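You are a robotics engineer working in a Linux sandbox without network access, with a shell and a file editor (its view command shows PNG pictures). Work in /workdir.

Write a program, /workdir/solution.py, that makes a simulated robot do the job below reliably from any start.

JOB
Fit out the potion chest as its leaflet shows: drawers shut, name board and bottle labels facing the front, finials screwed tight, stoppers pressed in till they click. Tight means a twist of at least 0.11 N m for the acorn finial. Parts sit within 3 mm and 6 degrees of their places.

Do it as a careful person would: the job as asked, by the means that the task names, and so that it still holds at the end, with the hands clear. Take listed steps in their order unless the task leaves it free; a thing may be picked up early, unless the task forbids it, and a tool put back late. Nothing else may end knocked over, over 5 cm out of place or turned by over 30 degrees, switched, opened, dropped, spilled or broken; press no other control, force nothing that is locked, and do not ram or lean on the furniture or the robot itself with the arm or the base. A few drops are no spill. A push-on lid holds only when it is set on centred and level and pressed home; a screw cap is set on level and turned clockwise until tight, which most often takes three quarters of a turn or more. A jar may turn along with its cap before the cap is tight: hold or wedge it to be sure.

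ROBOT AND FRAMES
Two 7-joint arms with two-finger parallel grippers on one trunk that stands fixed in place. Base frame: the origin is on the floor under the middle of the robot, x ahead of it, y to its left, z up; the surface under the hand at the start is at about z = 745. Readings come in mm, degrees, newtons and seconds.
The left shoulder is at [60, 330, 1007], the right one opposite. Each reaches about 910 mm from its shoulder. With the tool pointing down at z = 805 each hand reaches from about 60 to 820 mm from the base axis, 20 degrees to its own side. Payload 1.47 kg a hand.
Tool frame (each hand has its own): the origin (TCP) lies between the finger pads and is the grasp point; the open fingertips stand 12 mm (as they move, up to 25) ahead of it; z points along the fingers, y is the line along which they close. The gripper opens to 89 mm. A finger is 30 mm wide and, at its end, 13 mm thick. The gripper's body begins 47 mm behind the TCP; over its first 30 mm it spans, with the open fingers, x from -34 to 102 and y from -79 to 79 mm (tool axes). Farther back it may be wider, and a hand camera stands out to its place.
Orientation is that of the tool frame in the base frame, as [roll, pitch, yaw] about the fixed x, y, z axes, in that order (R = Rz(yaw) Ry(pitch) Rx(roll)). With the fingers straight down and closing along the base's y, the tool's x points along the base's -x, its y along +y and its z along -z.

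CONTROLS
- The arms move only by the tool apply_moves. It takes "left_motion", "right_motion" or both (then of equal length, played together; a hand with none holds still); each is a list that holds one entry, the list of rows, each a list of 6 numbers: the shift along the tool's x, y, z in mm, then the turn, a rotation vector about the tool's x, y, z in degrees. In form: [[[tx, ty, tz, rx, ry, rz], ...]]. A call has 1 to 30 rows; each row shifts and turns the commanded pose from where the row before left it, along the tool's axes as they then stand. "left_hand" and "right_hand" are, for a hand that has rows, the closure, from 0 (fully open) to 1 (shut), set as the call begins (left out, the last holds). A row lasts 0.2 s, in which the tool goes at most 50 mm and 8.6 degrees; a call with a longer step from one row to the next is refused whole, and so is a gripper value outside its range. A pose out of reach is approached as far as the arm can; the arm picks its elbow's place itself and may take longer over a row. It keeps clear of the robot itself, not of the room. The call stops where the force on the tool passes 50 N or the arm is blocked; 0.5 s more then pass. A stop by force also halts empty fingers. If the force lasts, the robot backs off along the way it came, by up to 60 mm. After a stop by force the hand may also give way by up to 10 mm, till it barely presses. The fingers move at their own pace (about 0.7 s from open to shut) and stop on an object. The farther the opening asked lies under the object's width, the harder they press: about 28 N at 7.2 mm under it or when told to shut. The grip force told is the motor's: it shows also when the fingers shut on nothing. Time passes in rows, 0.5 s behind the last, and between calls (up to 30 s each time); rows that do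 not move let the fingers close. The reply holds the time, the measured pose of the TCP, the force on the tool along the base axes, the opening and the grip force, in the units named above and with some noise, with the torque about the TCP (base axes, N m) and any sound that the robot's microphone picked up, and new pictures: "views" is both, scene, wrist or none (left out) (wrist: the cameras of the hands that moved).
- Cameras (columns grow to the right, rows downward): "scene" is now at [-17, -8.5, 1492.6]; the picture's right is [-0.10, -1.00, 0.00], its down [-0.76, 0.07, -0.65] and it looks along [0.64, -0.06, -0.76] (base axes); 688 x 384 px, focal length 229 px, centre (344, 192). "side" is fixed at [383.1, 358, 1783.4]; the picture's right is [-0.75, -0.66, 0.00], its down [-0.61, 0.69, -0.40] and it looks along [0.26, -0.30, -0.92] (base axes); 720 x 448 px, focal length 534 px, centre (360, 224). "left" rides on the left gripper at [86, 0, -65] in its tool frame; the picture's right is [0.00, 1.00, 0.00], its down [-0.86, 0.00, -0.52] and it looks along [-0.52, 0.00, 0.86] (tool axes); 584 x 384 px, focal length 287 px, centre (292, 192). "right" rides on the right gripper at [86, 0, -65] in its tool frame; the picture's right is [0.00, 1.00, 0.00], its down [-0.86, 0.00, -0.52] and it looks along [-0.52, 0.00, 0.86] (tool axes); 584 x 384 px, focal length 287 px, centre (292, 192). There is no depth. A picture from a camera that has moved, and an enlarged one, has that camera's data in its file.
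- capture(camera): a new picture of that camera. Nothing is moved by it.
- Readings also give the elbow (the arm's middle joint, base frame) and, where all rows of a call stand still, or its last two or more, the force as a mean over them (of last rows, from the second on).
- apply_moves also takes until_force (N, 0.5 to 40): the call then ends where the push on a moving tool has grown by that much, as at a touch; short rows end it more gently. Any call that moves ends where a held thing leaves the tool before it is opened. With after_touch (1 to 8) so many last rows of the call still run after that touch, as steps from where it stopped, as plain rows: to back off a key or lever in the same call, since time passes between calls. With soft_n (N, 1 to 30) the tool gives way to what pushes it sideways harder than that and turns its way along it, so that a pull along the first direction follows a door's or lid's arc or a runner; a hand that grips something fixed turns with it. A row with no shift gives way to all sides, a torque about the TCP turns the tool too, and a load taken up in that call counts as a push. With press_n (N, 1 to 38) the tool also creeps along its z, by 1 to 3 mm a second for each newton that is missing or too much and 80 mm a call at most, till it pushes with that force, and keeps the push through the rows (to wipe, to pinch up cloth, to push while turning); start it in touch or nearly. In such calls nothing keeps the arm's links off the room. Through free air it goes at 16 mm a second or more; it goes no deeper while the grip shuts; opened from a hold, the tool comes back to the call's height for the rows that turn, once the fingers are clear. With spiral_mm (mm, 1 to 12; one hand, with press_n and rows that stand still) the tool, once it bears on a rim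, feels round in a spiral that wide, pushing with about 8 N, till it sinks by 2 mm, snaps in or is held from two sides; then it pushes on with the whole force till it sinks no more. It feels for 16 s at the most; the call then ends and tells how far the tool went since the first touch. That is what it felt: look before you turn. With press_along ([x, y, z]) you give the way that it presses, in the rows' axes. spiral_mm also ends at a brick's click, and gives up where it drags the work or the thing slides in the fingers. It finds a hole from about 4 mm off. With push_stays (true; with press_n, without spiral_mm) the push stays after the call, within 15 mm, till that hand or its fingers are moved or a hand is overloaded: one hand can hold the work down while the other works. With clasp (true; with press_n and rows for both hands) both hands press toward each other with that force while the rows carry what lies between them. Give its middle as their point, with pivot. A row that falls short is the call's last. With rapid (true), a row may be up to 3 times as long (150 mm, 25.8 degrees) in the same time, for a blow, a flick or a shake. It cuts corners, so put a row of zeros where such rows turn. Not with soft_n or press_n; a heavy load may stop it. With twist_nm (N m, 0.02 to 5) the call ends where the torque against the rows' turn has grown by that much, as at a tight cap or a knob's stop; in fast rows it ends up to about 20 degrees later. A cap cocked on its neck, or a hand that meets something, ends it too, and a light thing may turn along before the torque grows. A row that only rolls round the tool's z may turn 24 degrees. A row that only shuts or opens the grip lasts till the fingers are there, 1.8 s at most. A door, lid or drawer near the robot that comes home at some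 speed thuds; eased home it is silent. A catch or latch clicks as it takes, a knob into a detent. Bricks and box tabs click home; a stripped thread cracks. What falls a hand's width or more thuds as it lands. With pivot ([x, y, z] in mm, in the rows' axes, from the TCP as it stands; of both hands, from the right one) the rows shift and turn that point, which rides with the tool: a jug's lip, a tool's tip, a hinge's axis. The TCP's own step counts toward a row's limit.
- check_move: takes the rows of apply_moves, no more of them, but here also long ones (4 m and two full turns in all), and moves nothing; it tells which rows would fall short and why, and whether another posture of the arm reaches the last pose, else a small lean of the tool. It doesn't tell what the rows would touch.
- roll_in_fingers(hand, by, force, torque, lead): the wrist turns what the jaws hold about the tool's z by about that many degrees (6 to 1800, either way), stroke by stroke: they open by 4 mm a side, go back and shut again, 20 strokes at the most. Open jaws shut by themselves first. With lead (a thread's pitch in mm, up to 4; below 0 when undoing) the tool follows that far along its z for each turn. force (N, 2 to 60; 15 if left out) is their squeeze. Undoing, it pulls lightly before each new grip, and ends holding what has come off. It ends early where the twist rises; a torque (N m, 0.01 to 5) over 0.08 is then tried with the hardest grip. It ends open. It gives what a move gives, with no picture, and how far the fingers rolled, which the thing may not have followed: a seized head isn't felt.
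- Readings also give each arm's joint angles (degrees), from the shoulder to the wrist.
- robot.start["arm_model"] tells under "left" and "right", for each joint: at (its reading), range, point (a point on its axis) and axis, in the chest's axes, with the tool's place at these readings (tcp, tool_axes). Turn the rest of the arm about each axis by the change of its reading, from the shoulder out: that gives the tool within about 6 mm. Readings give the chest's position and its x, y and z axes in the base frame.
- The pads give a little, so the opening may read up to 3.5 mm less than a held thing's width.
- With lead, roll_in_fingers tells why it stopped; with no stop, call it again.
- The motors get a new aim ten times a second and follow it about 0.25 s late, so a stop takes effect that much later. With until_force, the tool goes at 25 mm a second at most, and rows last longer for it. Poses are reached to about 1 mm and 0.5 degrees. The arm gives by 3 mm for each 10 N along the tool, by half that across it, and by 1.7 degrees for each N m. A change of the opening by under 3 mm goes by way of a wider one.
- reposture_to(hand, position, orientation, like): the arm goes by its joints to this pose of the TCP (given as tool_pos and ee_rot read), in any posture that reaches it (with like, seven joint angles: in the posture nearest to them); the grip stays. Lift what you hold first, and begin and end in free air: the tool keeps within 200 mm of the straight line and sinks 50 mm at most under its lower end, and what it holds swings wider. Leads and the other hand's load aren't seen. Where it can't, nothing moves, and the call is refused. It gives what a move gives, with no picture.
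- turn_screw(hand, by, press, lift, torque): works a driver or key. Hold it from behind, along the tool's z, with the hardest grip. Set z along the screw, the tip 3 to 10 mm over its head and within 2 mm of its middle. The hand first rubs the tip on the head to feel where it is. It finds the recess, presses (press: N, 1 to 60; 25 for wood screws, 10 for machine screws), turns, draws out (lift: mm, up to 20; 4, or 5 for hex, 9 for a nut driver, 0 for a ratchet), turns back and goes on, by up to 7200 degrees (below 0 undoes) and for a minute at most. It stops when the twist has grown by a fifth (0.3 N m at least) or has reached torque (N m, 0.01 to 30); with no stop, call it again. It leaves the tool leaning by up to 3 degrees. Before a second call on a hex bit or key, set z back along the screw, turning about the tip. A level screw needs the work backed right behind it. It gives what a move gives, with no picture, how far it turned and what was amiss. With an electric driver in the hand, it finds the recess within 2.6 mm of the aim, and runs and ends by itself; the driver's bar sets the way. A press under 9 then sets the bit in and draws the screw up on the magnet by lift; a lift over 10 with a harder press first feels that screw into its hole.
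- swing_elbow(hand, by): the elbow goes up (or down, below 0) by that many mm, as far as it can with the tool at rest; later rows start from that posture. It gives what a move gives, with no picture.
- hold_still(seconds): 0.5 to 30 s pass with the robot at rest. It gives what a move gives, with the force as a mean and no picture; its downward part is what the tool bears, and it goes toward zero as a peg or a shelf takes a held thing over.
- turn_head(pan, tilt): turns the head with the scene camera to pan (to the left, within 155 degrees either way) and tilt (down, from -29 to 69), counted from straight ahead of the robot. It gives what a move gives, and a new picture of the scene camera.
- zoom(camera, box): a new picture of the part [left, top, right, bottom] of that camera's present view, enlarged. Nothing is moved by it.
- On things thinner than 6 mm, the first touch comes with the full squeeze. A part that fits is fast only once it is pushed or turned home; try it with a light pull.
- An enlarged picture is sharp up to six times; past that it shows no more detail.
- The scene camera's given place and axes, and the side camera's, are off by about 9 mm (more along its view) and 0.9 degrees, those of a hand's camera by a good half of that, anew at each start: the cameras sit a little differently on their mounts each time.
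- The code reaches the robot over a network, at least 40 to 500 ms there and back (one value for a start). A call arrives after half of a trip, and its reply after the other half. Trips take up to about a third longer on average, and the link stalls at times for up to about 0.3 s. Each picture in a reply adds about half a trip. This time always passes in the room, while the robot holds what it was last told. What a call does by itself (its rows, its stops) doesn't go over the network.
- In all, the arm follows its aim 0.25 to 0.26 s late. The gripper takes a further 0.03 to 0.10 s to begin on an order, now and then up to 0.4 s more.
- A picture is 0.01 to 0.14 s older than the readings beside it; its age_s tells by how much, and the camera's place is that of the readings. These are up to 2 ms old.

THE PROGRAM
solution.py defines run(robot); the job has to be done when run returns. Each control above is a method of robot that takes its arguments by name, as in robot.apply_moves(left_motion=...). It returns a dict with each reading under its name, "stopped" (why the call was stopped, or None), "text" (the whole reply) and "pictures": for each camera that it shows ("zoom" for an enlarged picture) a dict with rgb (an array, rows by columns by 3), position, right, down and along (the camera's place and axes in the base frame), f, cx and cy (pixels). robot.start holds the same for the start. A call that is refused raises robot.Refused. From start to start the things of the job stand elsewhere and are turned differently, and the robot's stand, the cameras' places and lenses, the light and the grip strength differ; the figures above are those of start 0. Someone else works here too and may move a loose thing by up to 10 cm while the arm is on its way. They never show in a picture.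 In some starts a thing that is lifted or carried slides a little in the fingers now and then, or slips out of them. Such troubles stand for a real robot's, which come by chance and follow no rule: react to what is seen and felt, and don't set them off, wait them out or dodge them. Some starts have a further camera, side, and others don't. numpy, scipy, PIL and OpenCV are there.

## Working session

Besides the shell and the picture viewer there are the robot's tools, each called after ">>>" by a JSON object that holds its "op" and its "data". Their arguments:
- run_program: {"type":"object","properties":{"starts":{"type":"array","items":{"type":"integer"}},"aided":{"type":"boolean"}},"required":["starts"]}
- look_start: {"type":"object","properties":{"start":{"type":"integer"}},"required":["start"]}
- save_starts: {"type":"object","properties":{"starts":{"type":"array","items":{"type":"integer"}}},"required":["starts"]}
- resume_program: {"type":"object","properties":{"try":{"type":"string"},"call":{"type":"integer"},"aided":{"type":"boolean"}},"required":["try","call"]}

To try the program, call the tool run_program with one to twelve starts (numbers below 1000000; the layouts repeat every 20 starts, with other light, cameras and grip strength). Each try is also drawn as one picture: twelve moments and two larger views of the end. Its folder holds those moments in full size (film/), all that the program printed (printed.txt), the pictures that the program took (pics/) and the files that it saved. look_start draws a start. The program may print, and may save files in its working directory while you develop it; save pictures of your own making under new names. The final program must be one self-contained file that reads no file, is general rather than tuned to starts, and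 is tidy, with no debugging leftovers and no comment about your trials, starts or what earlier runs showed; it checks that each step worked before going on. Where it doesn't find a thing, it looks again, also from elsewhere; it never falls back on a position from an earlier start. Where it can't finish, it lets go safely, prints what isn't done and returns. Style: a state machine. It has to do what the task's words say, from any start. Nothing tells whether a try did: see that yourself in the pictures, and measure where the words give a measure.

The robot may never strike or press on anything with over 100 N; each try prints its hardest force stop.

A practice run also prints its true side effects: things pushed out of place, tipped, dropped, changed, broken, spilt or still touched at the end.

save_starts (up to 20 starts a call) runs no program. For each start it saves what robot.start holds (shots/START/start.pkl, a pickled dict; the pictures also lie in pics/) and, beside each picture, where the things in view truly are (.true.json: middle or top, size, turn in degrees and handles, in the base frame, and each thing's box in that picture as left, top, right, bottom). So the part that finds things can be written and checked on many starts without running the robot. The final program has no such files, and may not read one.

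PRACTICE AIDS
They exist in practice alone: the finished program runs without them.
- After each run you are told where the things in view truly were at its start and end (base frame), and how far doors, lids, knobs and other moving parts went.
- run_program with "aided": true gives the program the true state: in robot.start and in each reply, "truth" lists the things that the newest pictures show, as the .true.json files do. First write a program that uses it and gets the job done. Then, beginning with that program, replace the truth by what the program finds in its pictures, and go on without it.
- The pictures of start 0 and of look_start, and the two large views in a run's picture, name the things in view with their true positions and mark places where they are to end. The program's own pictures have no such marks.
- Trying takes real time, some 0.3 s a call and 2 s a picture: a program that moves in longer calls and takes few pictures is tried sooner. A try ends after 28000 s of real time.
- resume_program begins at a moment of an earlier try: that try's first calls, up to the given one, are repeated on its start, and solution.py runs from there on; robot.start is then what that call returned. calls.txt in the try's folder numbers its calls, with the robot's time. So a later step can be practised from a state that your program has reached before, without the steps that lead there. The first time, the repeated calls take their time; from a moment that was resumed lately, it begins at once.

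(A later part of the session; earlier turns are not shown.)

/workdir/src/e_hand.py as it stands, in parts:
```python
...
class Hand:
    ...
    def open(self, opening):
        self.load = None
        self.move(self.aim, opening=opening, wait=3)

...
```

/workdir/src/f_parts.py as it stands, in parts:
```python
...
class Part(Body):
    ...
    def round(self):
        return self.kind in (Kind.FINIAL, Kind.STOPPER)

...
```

>>> {"op": "run_program", "data": {"starts": [43,46,47,50,51,52,54,58], "aided": true}}

```text
start 43: the program ran to its end; ended at 1611 s after 542 calls; force stops 0; side effects: none; picture: runs/026_start43/film.png
truly, at the start (base frame, mm): potion chest middle [574.0, -281.0, 854.0], turned -88.0 degrees; pink chest drawer middle [366.0, 8.0, 773.0], turned -88.0 degrees; cream chest drawer middle [368.0, -87.0, 773.0], turned -88.0 degrees; blue chest drawer middle [363.0, 103.0, 773.0], turned -88.0 degrees; potions name board middle [598.0, 10.0, 783.0], turned -88.0 degrees; purple potion bottle middle [495.0, 24.0, 789.0], turned 154.0 degrees; teal potion bottle middle [524.0, -32.0, 789.0], turned -118.0 degrees; orange potion bottle middle [520.0, 108.0, 789.0], turned -103.0 degrees; red potion bottle middle [460.0, -44.0, 789.0], turned -68.0 degrees; acorn finial middle [509.0, -125.0, 770.0], turned -73.0 degrees; acorn finial middle [572.0, -111.0, 770.0], turned 92.0 degrees; cork stopper middle [334.0, -198.0, 770.0], turned 92.0 degrees; cork stopper middle [336.0, -258.0, 770.0], turned 92.0 degrees; cork stopper middle [337.0, -318.0, 770.0], turned 92.0 degrees; cork stopper middle [339.0, -378.0, 770.0], turned 92.0 degrees; chest project board middle [467.0, -144.0, 755.0], turned -88.0 degrees
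truly, at the end (base frame, mm): potion chest middle [583.0, -317.0, 854.0], turned -88.0 degrees; pink chest drawer middle [573.0, -252.0, 789.0], turned -88.0 degrees; cream chest drawer middle [575.0, -317.0, 789.0], turned -88.0 degrees; blue chest drawer middle [577.0, -383.0, 789.0], turned -88.0 degrees; potions name board middle [622.0, -316.0, 931.0], turned -88.0 degrees; purple potion bottle middle [567.0, -243.0, 853.0], turned -87.0 degrees; teal potion bottle middle [568.0, -293.0, 853.0], turned -89.0 degrees; orange potion bottle middle [569.0, -343.0, 853.0], turned -88.0 degrees; red potion bottle middle [571.0, -392.0, 853.0], turned -89.0 degrees; acorn finial middle [618.0, -219.0, 961.0], turned -49.0 degrees; acorn finial middle [624.0, -414.0, 961.0], turned 7.0 degrees; cork stopper middle [567.0, -243.0, 892.0], turned -76.0 degrees; cork stopper middle [568.0, -293.0, 892.0], turned -115.0 degrees; cork stopper middle [569.0, -343.0, 892.0], turned -58.0 degrees; cork stopper middle [571.0, -392.0, 892.0], turned -115.0 degrees; sign letter a middle [337.0, 497.0, 751.0], turned -70.0 degrees
check: the name board does not sit in its place
the chest is fitted out
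real 2501 cpu 221 sim 1610 calls 542

start 46: the program ran to its end; ended at 892 s after 460 calls; force stops 0; side effects: none; picture: runs/026_start46/film.png
truly, at the start (base frame, mm): potion chest middle [580.0, -139.0, 854.0], turned 5.0 degrees; pink chest drawer middle [369.0, 165.0, 773.0], turned -90.0 degrees; cream chest drawer middle [369.0, 70.0, 773.0], turned -90.0 degrees; blue chest drawer middle [369.0, 260.0, 773.0], turned -90.0 degrees; potions name board middle [602.0, 160.0, 783.0], turned -90.0 degrees; purple potion bottle middle [495.0, 175.0, 789.0], turned 68.0 degrees; teal potion bottle middle [527.0, 120.0, 789.0], turned -120.0 degrees; orange potion bottle middle [527.0, 260.0, 789.0], turned -105.0 degrees; red potion bottle middle [462.0, 110.0, 789.0], turned -70.0 degrees; acorn finial middle [497.0, 40.0, 770.0], turned 90.0 degrees; acorn finial middle [560.0, 35.0, 770.0], turned -4.0 degrees; cork stopper middle [332.0, -40.0, 770.0], turned 90.0 degrees; cork stopper middle [332.0, -100.0, 770.0], turned 90.0 degrees; cork stopper middle [332.0, -160.0, 770.0], turned 90.0 degrees; cork stopper middle [332.0, -220.0, 770.0], turned 90.0 degrees; folded green t-shirt middle [457.0, 455.0, 776.0], turned -89.0 degrees
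truly, at the end (base frame, mm): potion chest middle [585.0, -151.0, 854.0], turned -86.0 degrees; pink chest drawer middle [571.0, -86.0, 789.0], turned -86.0 degrees; cream chest drawer middle [577.0, -152.0, 789.0], turned -86.0 degrees; blue chest drawer middle [581.0, -218.0, 789.0], turned -86.0 degrees; potions name board middle [622.0, -147.0, 899.0], turned -84.0 degrees; purple potion bottle middle [495.0, 175.0, 789.0], turned 68.0 degrees; teal potion bottle middle [527.0, 120.0, 789.0], turned -120.0 degrees; orange potion bottle middle [527.0, 260.0, 789.0], turned -105.0 degrees; red potion bottle middle [462.0, 110.0, 789.0], turned -70.0 degrees; acorn finial middle [497.0, 40.0, 770.0], turned 90.0 degrees; acorn finial middle [560.0, 35.0, 770.0], turned -4.0 degrees; cork stopper middle [332.0, -40.0, 770.0], turned 90.0 degrees; cork stopper middle [332.0, -100.0, 770.0], turned 90.0 degrees; cork stopper middle [332.0, -160.0, 770.0], turned 90.0 degrees; cork stopper middle [332.0, -220.0, 770.0], turned 90.0 degrees; folded green t-shirt middle [457.0, 455.0, 776.0], turned -89.0 degrees
grasp: the pink drawer is not between the fingers
insert: the name board sticks on its way in
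insert: the name board sticks on its way in
insert: the name board sticks on its way in
check: the name board is not in the chest
approach: the name board is not where it was
approach: the name board is not where it was
search: the right arm was stopped on its way
search: it found no way there; nothing moved
search: it found no way there; nothing moved
search: it found no way there; nothing moved
search: it found no way there; nothing moved
search: it found no way there; nothing moved
search: it found no way there; nothing moved
search: it found no way there; nothing moved
search: it found no way there; nothing moved
search: it found no way there; nothing moved
search: it found no way there; nothing moved
search: it found no way there; nothing moved
search: it found no way there; nothing moved
search: it found no way there; nothing moved
search: it found no way there; nothing moved
search: it found no way there; nothing moved
search: it found no way there; nothing moved
search: it found no way there; nothing moved
search: it found no way there; nothing moved
search: it found no way there; nothing moved
search: it found no way there; nothing moved
search: it found no way there; nothing moved
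search: it found no way there; nothing moved
search: it found no way there; nothing moved
search: it found no way there; nothing moved
search: it found no way there; nothing moved
search: it found no way there; nothing moved
search: it found no way there; nothing moved
search: it found no way there; nothing moved
search: it found no way there; nothing moved
search: it found no way there; nothing moved
search: it found no way there; nothing moved
search: it found no way there; nothing moved
not done: name board, left finial, right finial, purple bottle, teal bottle, orange bottle, red bottle, purple bottle's stopper, teal bottle's stopper, orange bottle's stopper, red bottle's stopper
real 1382 cpu 160 sim 892 calls 460

start 47: the program ran to its end; ended at 1572 s after 545 calls; force stops 0; side effects: none; picture: runs/026_start47/film.png
truly, at the start (base frame, mm): potion chest middle [571.0, -238.0, 854.0], turned 163.0 degrees; pink chest drawer middle [378.0, 42.0, 773.0], turned -92.0 degrees; cream chest drawer middle [376.0, -67.0, 773.0], turned 104.0 degrees; blue chest drawer middle [394.0, 123.0, 773.0], turned -76.0 degrees; potions name board middle [611.0, 29.0, 783.0], turned -92.0 degrees; purple potion bottle middle [512.0, 63.0, 789.0], turned -67.0 degrees; teal potion bottle middle [534.0, -8.0, 789.0], turned -122.0 degrees; orange potion bottle middle [539.0, 132.0, 789.0], turned -107.0 degrees; red potion bottle middle [469.0, -16.0, 789.0], turned -72.0 degrees; acorn finial middle [511.0, -79.0, 770.0], turned 126.0 degrees; acorn finial middle [576.0, -90.0, 770.0], turned 88.0 degrees; cork stopper middle [333.0, -161.0, 770.0], turned 88.0 degrees; cork stopper middle [331.0, -221.0, 770.0], turned 88.0 degrees;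 cork stopper middle [329.0, -281.0, 770.0], turned 88.0 degrees; cork stopper middle [327.0, -341.0, 770.0], turned 88.0 degrees; chest project board middle [470.0, -116.0, 755.0], turned -92.0 degrees
truly, at the end (base frame, mm): potion chest middle [577.0, -281.0, 854.0], turned -108.0 degrees; pink chest drawer middle [589.0, -216.0, 789.0], turned -108.0 degrees; cream chest drawer middle [569.0, -279.0, 789.0], turned -108.0 degrees; blue chest drawer middle [548.0, -342.0, 789.0], turned -108.0 degrees; potions name board middle [613.0, -292.0, 931.0], turned -108.0 degrees; purple potion bottle middle [586.0, -205.0, 853.0], turned -108.0 degrees; teal potion bottle middle [571.0, -252.0, 853.0], turned -109.0 degrees; orange potion bottle middle [555.0, -300.0, 853.0], turned -108.0 degrees; red potion bottle middle [540.0, -348.0, 853.0], turned -109.0 degrees; acorn finial middle [643.0, -200.0, 961.0], turned 154.0 degrees; acorn finial middle [583.0, -386.0, 961.0], turned 104.0 degrees; cork stopper middle [571.0, -252.0, 892.0], turned -175.0 degrees; cork stopper middle [586.0, -205.0, 892.0], turned -138.0 degrees; cork stopper middle [555.0, -300.0, 892.0], turned -117.0 degrees; cork stopper middle [540.0, -348.0, 892.0], turned -146.0 degrees; sign letter a middle [337.0, 547.0, 751.0], turned -70.0 degrees
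insert: the name board sticks on its way in
insert: the name board sticks on its way in
the chest is fitted out
real 2418 cpu 185 sim 1572 calls 545

start 50: the program ran to its end; ended at 1203 s after 394 calls; force stops 0; side effects: none; picture: runs/026_start50/film.png
truly, at the start (base frame, mm): potion chest middle [675.0, -92.0, 854.0], turned -92.0 degrees; pink chest drawer middle [482.0, 208.0, 773.0], turned -92.0 degrees; cream chest drawer middle [480.0, 113.0, 773.0], turned -92.0 degrees; blue chest drawer middle [485.0, 303.0, 773.0], turned -92.0 degrees; potions name board middle [715.0, 197.0, 783.0], turned -92.0 degrees; purple potion bottle middle [615.0, 230.0, 789.0], turned -67.0 degrees; teal potion bottle middle [639.0, 159.0, 789.0], turned -122.0 degrees; orange potion bottle middle [656.0, 312.0, 789.0], turned -57.0 degrees; red potion bottle middle [573.0, 151.0, 789.0], turned -72.0 degrees; acorn finial middle [606.0, 80.0, 770.0], turned 88.0 degrees; acorn finial middle [681.0, 78.0, 770.0], turned 88.0 degrees; cork stopper middle [439.0, 4.0, 770.0], turned 88.0 degrees; cork stopper middle [438.0, -56.0, 770.0], turned 88.0 degrees; cork stopper middle [436.0, -116.0, 770.0], turned 88.0 degrees; cork stopper middle [435.0, -176.0, 770.0], turned 88.0 degrees; chest project board middle [576.0, 51.0, 755.0], turned -92.0 degrees
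truly, at the end (base frame, mm): potion chest middle [586.0, -89.0, 854.0], turned -92.0 degrees; pink chest drawer middle [580.0, -23.0, 789.0], turned -92.0 degrees; cream chest drawer middle [577.0, -89.0, 789.0], turned -92.0 degrees; blue chest drawer middle [575.0, -155.0, 789.0], turned -92.0 degrees; potions name board middle [624.0, -91.0, 931.0], turned -92.0 degrees; purple potion bottle middle [575.0, -14.0, 853.0], turned -92.0 degrees; teal potion bottle middle [639.0, 150.0, 789.0], turned 147.0 degrees; orange potion bottle middle [656.0, 311.0, 789.0], turned -57.0 degrees; red potion bottle middle [573.0, 151.0, 789.0], turned -72.0 degrees; acorn finial middle [628.0, 6.0, 961.0], turned 6.0 degrees; acorn finial middle [620.0, -188.0, 961.0], turned 172.0 degrees; cork stopper middle [439.0, 4.0, 770.0], turned 88.0 degrees; cork stopper middle [438.0, -56.0, 770.0], turned 88.0 degrees; cork stopper middle [436.0, -116.0, 770.0], turned 88.0 degrees; cork stopper middle [435.0, -176.0, 770.0], turned 88.0 degrees; folded green t-shirt middle [557.0, 506.0, 776.0], turned -89.0 degrees
align: there is no clear way for the left hand
align: there is no clear way for the left hand
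align: it found no way there; nothing moved
align: it found no way there; nothing moved
align: it found no way there; nothing moved
align: it found no way there; nothing moved
there is no way to fit the teal bottle
not done: teal bottle, orange bottle, red bottle, purple bottle's stopper, teal bottle's stopper, orange bottle's stopper, red bottle's stopper
real 2005 cpu 216 sim 1203 calls 394

start 51: the program ran to its end; ended at 1514 s after 539 calls; force stops 0; side effects: none; picture: runs/026_start51/film.png
truly, at the start (base frame, mm): potion chest middle [518.0, -237.0, 854.0], turned -90.0 degrees; pink chest drawer middle [315.0, 57.0, 773.0], turned -90.0 degrees; cream chest drawer middle [316.0, -38.0, 773.0], turned -90.0 degrees; blue chest drawer middle [337.0, 167.0, 773.0], turned 131.0 degrees; potions name board middle [548.0, 54.0, 783.0], turned -90.0 degrees; purple potion bottle middle [448.0, 83.0, 789.0], turned -65.0 degrees; teal potion bottle middle [473.0, 13.0, 789.0], turned -120.0 degrees; orange potion bottle middle [487.0, 156.0, 789.0], turned 94.0 degrees; red potion bottle middle [408.0, 2.0, 789.0], turned -70.0 degrees; acorn finial middle [444.0, -67.0, 770.0], turned 90.0 degrees; acorn finial middle [507.0, -60.0, 770.0], turned -160.0 degrees; cork stopper middle [279.0, -149.0, 770.0], turned 90.0 degrees; cork stopper middle [280.0, -209.0, 770.0], turned 90.0 degrees; cork stopper middle [280.0, -269.0, 770.0], turned 90.0 degrees; cork stopper middle [281.0, -329.0, 770.0], turned 90.0 degrees; chest project board middle [414.0, -97.0, 755.0], turned -90.0 degrees
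truly, at the end (base frame, mm): potion chest middle [526.0, -217.0, 854.0], turned -88.0 degrees; pink chest drawer middle [516.0, -151.0, 789.0], turned -88.0 degrees; cream chest drawer middle [518.0, -217.0, 789.0], turned -88.0 degrees; blue chest drawer middle [520.0, -283.0, 789.0], turned -88.0 degrees; potions name board middle [564.0, -215.0, 931.0], turned -88.0 degrees; purple potion bottle middle [509.0, -142.0, 853.0], turned -88.0 degrees; teal potion bottle middle [511.0, -192.0, 853.0], turned -89.0 degrees; orange potion bottle middle [513.0, -243.0, 853.0], turned -88.0 degrees; red potion bottle middle [514.0, -293.0, 853.0], turned -88.0 degrees; acorn finial middle [561.0, -119.0, 961.0], turned 39.0 degrees; acorn finial middle [567.0, -313.0, 961.0], turned 144.0 degrees; cork stopper middle [509.0, -142.0, 892.0], turned 16.0 degrees; cork stopper middle [513.0, -243.0, 892.0], turned -82.0 degrees; cork stopper middle [511.0, -192.0, 892.0], turned -148.0 degrees; cork stopper middle [514.0, -293.0, 892.0], turned -144.0 degrees; purple t-shirt middle [431.0, -588.0, 783.0]
insert: the name board sticks on its way in
insert: the name board sticks on its way in
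the chest is fitted out
real 2264 cpu 184 sim 1514 calls 539

start 52: the program ran to its end; ended at 1984 s after 731 calls; force stops 0; side effects: none; picture: runs/026_start52/film.png
truly, at the start (base frame, mm): potion chest middle [613.0, -232.0, 854.0], turned -90.0 degrees; pink chest drawer middle [411.0, 62.0, 773.0], turned -90.0 degrees; cream chest drawer middle [412.0, -33.0, 773.0], turned -90.0 degrees; blue chest drawer middle [411.0, 157.0, 773.0], turned -90.0 degrees; potions name board middle [644.0, 58.0, 783.0], turned -90.0 degrees; purple potion bottle middle [544.0, 88.0, 789.0], turned -65.0 degrees; teal potion bottle middle [584.0, 34.0, 789.0], turned 105.0 degrees; orange potion bottle middle [569.0, 158.0, 789.0], turned -105.0 degrees; red potion bottle middle [504.0, 8.0, 789.0], turned -70.0 degrees; acorn finial middle [540.0, -62.0, 770.0], turned 90.0 degrees; acorn finial middle [624.0, -78.0, 770.0], turned 47.0 degrees; cork stopper middle [375.0, -143.0, 770.0], turned 90.0 degrees; cork stopper middle [375.0, -203.0, 770.0], turned 90.0 degrees; cork stopper middle [375.0, -263.0, 770.0], turned 90.0 degrees; cork stopper middle [376.0, -323.0, 770.0], turned 90.0 degrees; folded green t-shirt middle [507.0, 356.0, 776.0], turned -89.0 degrees
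truly, at the end (base frame, mm): potion chest middle [620.0, -289.0, 854.0], turned -91.0 degrees; pink chest drawer middle [612.0, -223.0, 789.0], turned -91.0 degrees; cream chest drawer middle [611.0, -290.0, 789.0], turned -91.0 degrees; blue chest drawer middle [611.0, -355.0, 789.0], turned -91.0 degrees; potions name board middle [658.0, -290.0, 931.0], turned -91.0 degrees; purple potion bottle middle [608.0, -214.0, 853.0], turned -90.0 degrees; teal potion bottle middle [607.0, -264.0, 853.0], turned -91.0 degrees; orange potion bottle middle [584.0, 209.0, 769.0], turned -10.0 degrees; red potion bottle middle [504.0, 8.0, 789.0], turned -70.0 degrees; acorn finial middle [659.0, -192.0, 961.0], turned 130.0 degrees; acorn finial middle [657.0, -387.0, 961.0], turned -33.0 degrees; cork stopper middle [375.0, -143.0, 770.0], turned 90.0 degrees; cork stopper middle [375.0, -203.0, 770.0], turned 90.0 degrees; cork stopper middle [375.0, -263.0, 770.0], turned 90.0 degrees; cork stopper middle [376.0, -323.0, 770.0], turned 90.0 degrees; sign letter a middle [387.0, 547.0, 751.0], turned -70.0 degrees
grasp: the cream drawer is not between the fingers
lift: the orange bottle slipped out of the fingers
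approach: the orange bottle is not where it was
approach: the orange bottle is not where it was
approach: the orange bottle is not where it was
approach: the orange bottle is not where it was
approach: the orange bottle is not where it was
approach: the orange bottle is not where it was
approach: the orange bottle is not where it was
there is no way to fit the orange bottle
not done: orange bottle, red bottle, purple bottle's stopper, teal bottle's stopper, orange bottle's stopper, red bottle's stopper
real 2666 cpu 186 sim 1984 calls 731

start 54: the program ran to its end; ended at 1605 s after 623 calls; force stops 0; side effects: none; picture: runs/026_start54/film.png
truly, at the start (base frame, mm): potion chest middle [520.0, -230.0, 854.0], turned -90.0 degrees; pink chest drawer middle [320.0, 65.0, 773.0], turned -90.0 degrees; cream chest drawer middle [335.0, -34.0, 773.0], turned 157.0 degrees; blue chest drawer middle [320.0, 160.0, 773.0], turned -90.0 degrees; potions name board middle [552.0, 60.0, 783.0], turned -90.0 degrees; purple potion bottle middle [445.0, 93.0, 789.0], turned 165.0 degrees; teal potion bottle middle [477.0, 20.0, 789.0], turned -120.0 degrees; orange potion bottle middle [477.0, 160.0, 789.0], turned -105.0 degrees; red potion bottle middle [422.0, -1.0, 789.0], turned 19.0 degrees; acorn finial middle [447.0, -60.0, 770.0], turned 90.0 degrees; acorn finial middle [513.0, -44.0, 770.0], turned 131.0 degrees; cork stopper middle [282.0, -140.0, 770.0], turned 90.0 degrees; cork stopper middle [282.0, -200.0, 770.0], turned 90.0 degrees; cork stopper middle [282.0, -260.0, 770.0], turned 90.0 degrees; cork stopper middle [282.0, -320.0, 770.0], turned 90.0 degrees; chest project board middle [417.0, -90.0, 755.0], turned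 -90.0 degrees
truly, at the end (base frame, mm): potion chest middle [515.0, -230.0, 854.0], turned -91.0 degrees; pink chest drawer middle [508.0, -164.0, 789.0], turned -91.0 degrees; cream chest drawer middle [507.0, -231.0, 789.0], turned -91.0 degrees; blue chest drawer middle [506.0, -296.0, 789.0], turned -91.0 degrees; potions name board middle [554.0, -231.0, 931.0], turned -91.0 degrees; purple potion bottle middle [502.0, -156.0, 853.0], turned -90.0 degrees; teal potion bottle middle [501.0, -205.0, 853.0], turned -91.0 degrees; orange potion bottle middle [501.0, -255.0, 853.0], turned -91.0 degrees; red potion bottle middle [500.0, -304.0, 853.0], turned -92.0 degrees; acorn finial middle [555.0, -133.0, 961.0], turned 82.0 degrees; acorn finial middle [552.0, -328.0, 961.0], turned 151.0 degrees; cork stopper middle [502.0, -156.0, 892.0], turned -140.0 degrees; cork stopper middle [500.0, -304.0, 892.0], turned -147.0 degrees; cork stopper middle [501.0, -205.0, 892.0], turned -154.0 degrees; cork stopper middle [501.0, -255.0, 892.0], turned -89.0 degrees; purple t-shirt middle [431.0, -588.0, 783.0]
insert: the name board sticks on its way in
insert: the name board sticks on its way in
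check: the right finial does not sit in its place
check: the left finial does not sit in its place
not done: name board
real 2631 cpu 220 sim 1605 calls 623

start 58: the program ran to its end; ended at 1465 s after 591 calls; force stops 2, the hardest at 50 N; side effects: none; picture: runs/026_start58/film.png
truly, at the start (base frame, mm): potion chest middle [622.0, -79.0, 854.0], turned 161.0 degrees; pink chest drawer middle [428.0, 199.0, 773.0], turned -91.0 degrees; cream chest drawer middle [428.0, 104.0, 773.0], turned -91.0 degrees; blue chest drawer middle [429.0, 294.0, 773.0], turned -91.0 degrees; potions name board middle [661.0, 192.0, 783.0], turned -91.0 degrees; purple potion bottle middle [561.0, 223.0, 789.0], turned -66.0 degrees; teal potion bottle middle [586.0, 153.0, 789.0], turned -121.0 degrees; orange potion bottle middle [587.0, 293.0, 789.0], turned -106.0 degrees; red potion bottle middle [520.0, 143.0, 789.0], turned -71.0 degrees; acorn finial middle [575.0, 57.0, 770.0], turned -147.0 degrees; acorn finial middle [644.0, 62.0, 770.0], turned 86.0 degrees; cork stopper middle [389.0, -5.0, 770.0], turned 89.0 degrees; cork stopper middle [389.0, -65.0, 770.0], turned 89.0 degrees; cork stopper middle [388.0, -125.0, 770.0], turned 89.0 degrees; cork stopper middle [387.0, -185.0, 770.0], turned 89.0 degrees; purple t-shirt middle [531.0, -438.0, 783.0]
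truly, at the end (base frame, mm): potion chest middle [567.0, -95.0, 854.0], turned -86.0 degrees; pink chest drawer middle [553.0, -30.0, 789.0], turned -86.0 degrees; cream chest drawer middle [558.0, -95.0, 789.0], turned -86.0 degrees; blue chest drawer middle [562.0, -161.0, 789.0], turned -86.0 degrees; potions name board middle [605.0, -93.0, 931.0], turned -86.0 degrees; purple potion bottle middle [548.0, -21.0, 853.0], turned -87.0 degrees; teal potion bottle middle [551.0, -71.0, 853.0], turned -87.0 degrees; orange potion bottle middle [554.0, -120.0, 853.0], turned -88.0 degrees; red potion bottle middle [557.0, -171.0, 853.0], turned -87.0 degrees; acorn finial middle [599.0, 5.0, 961.0], turned 177.0 degrees; acorn finial middle [611.0, -190.0, 961.0], turned 88.0 degrees; cork stopper middle [554.0, -120.0, 892.0], turned -150.0 degrees; cork stopper middle [551.0, -71.0, 892.0], turned -158.0 degrees; cork stopper middle [548.0, -21.0, 892.0], turned -1.0 degrees; cork stopper middle [557.0, -171.0, 892.0], turned -146.0 degrees; folded green t-shirt middle [507.0, 506.0, 776.0], turned -89.0 degrees
grasp: the fingers met something on their way down to the right finial
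approach: the right arm was stopped on its way
approach: the right arm was stopped on its way
grasp: the fingers met something on their way down to the right finial
grasp: the fingers met something on their way down to the right finial
align: the teal bottle slipped out of the fingers
align: it found no way there; nothing moved
align: it found no way there; nothing moved
the chest is fitted out
real 2407 cpu 176 sim 1465 calls 591
```

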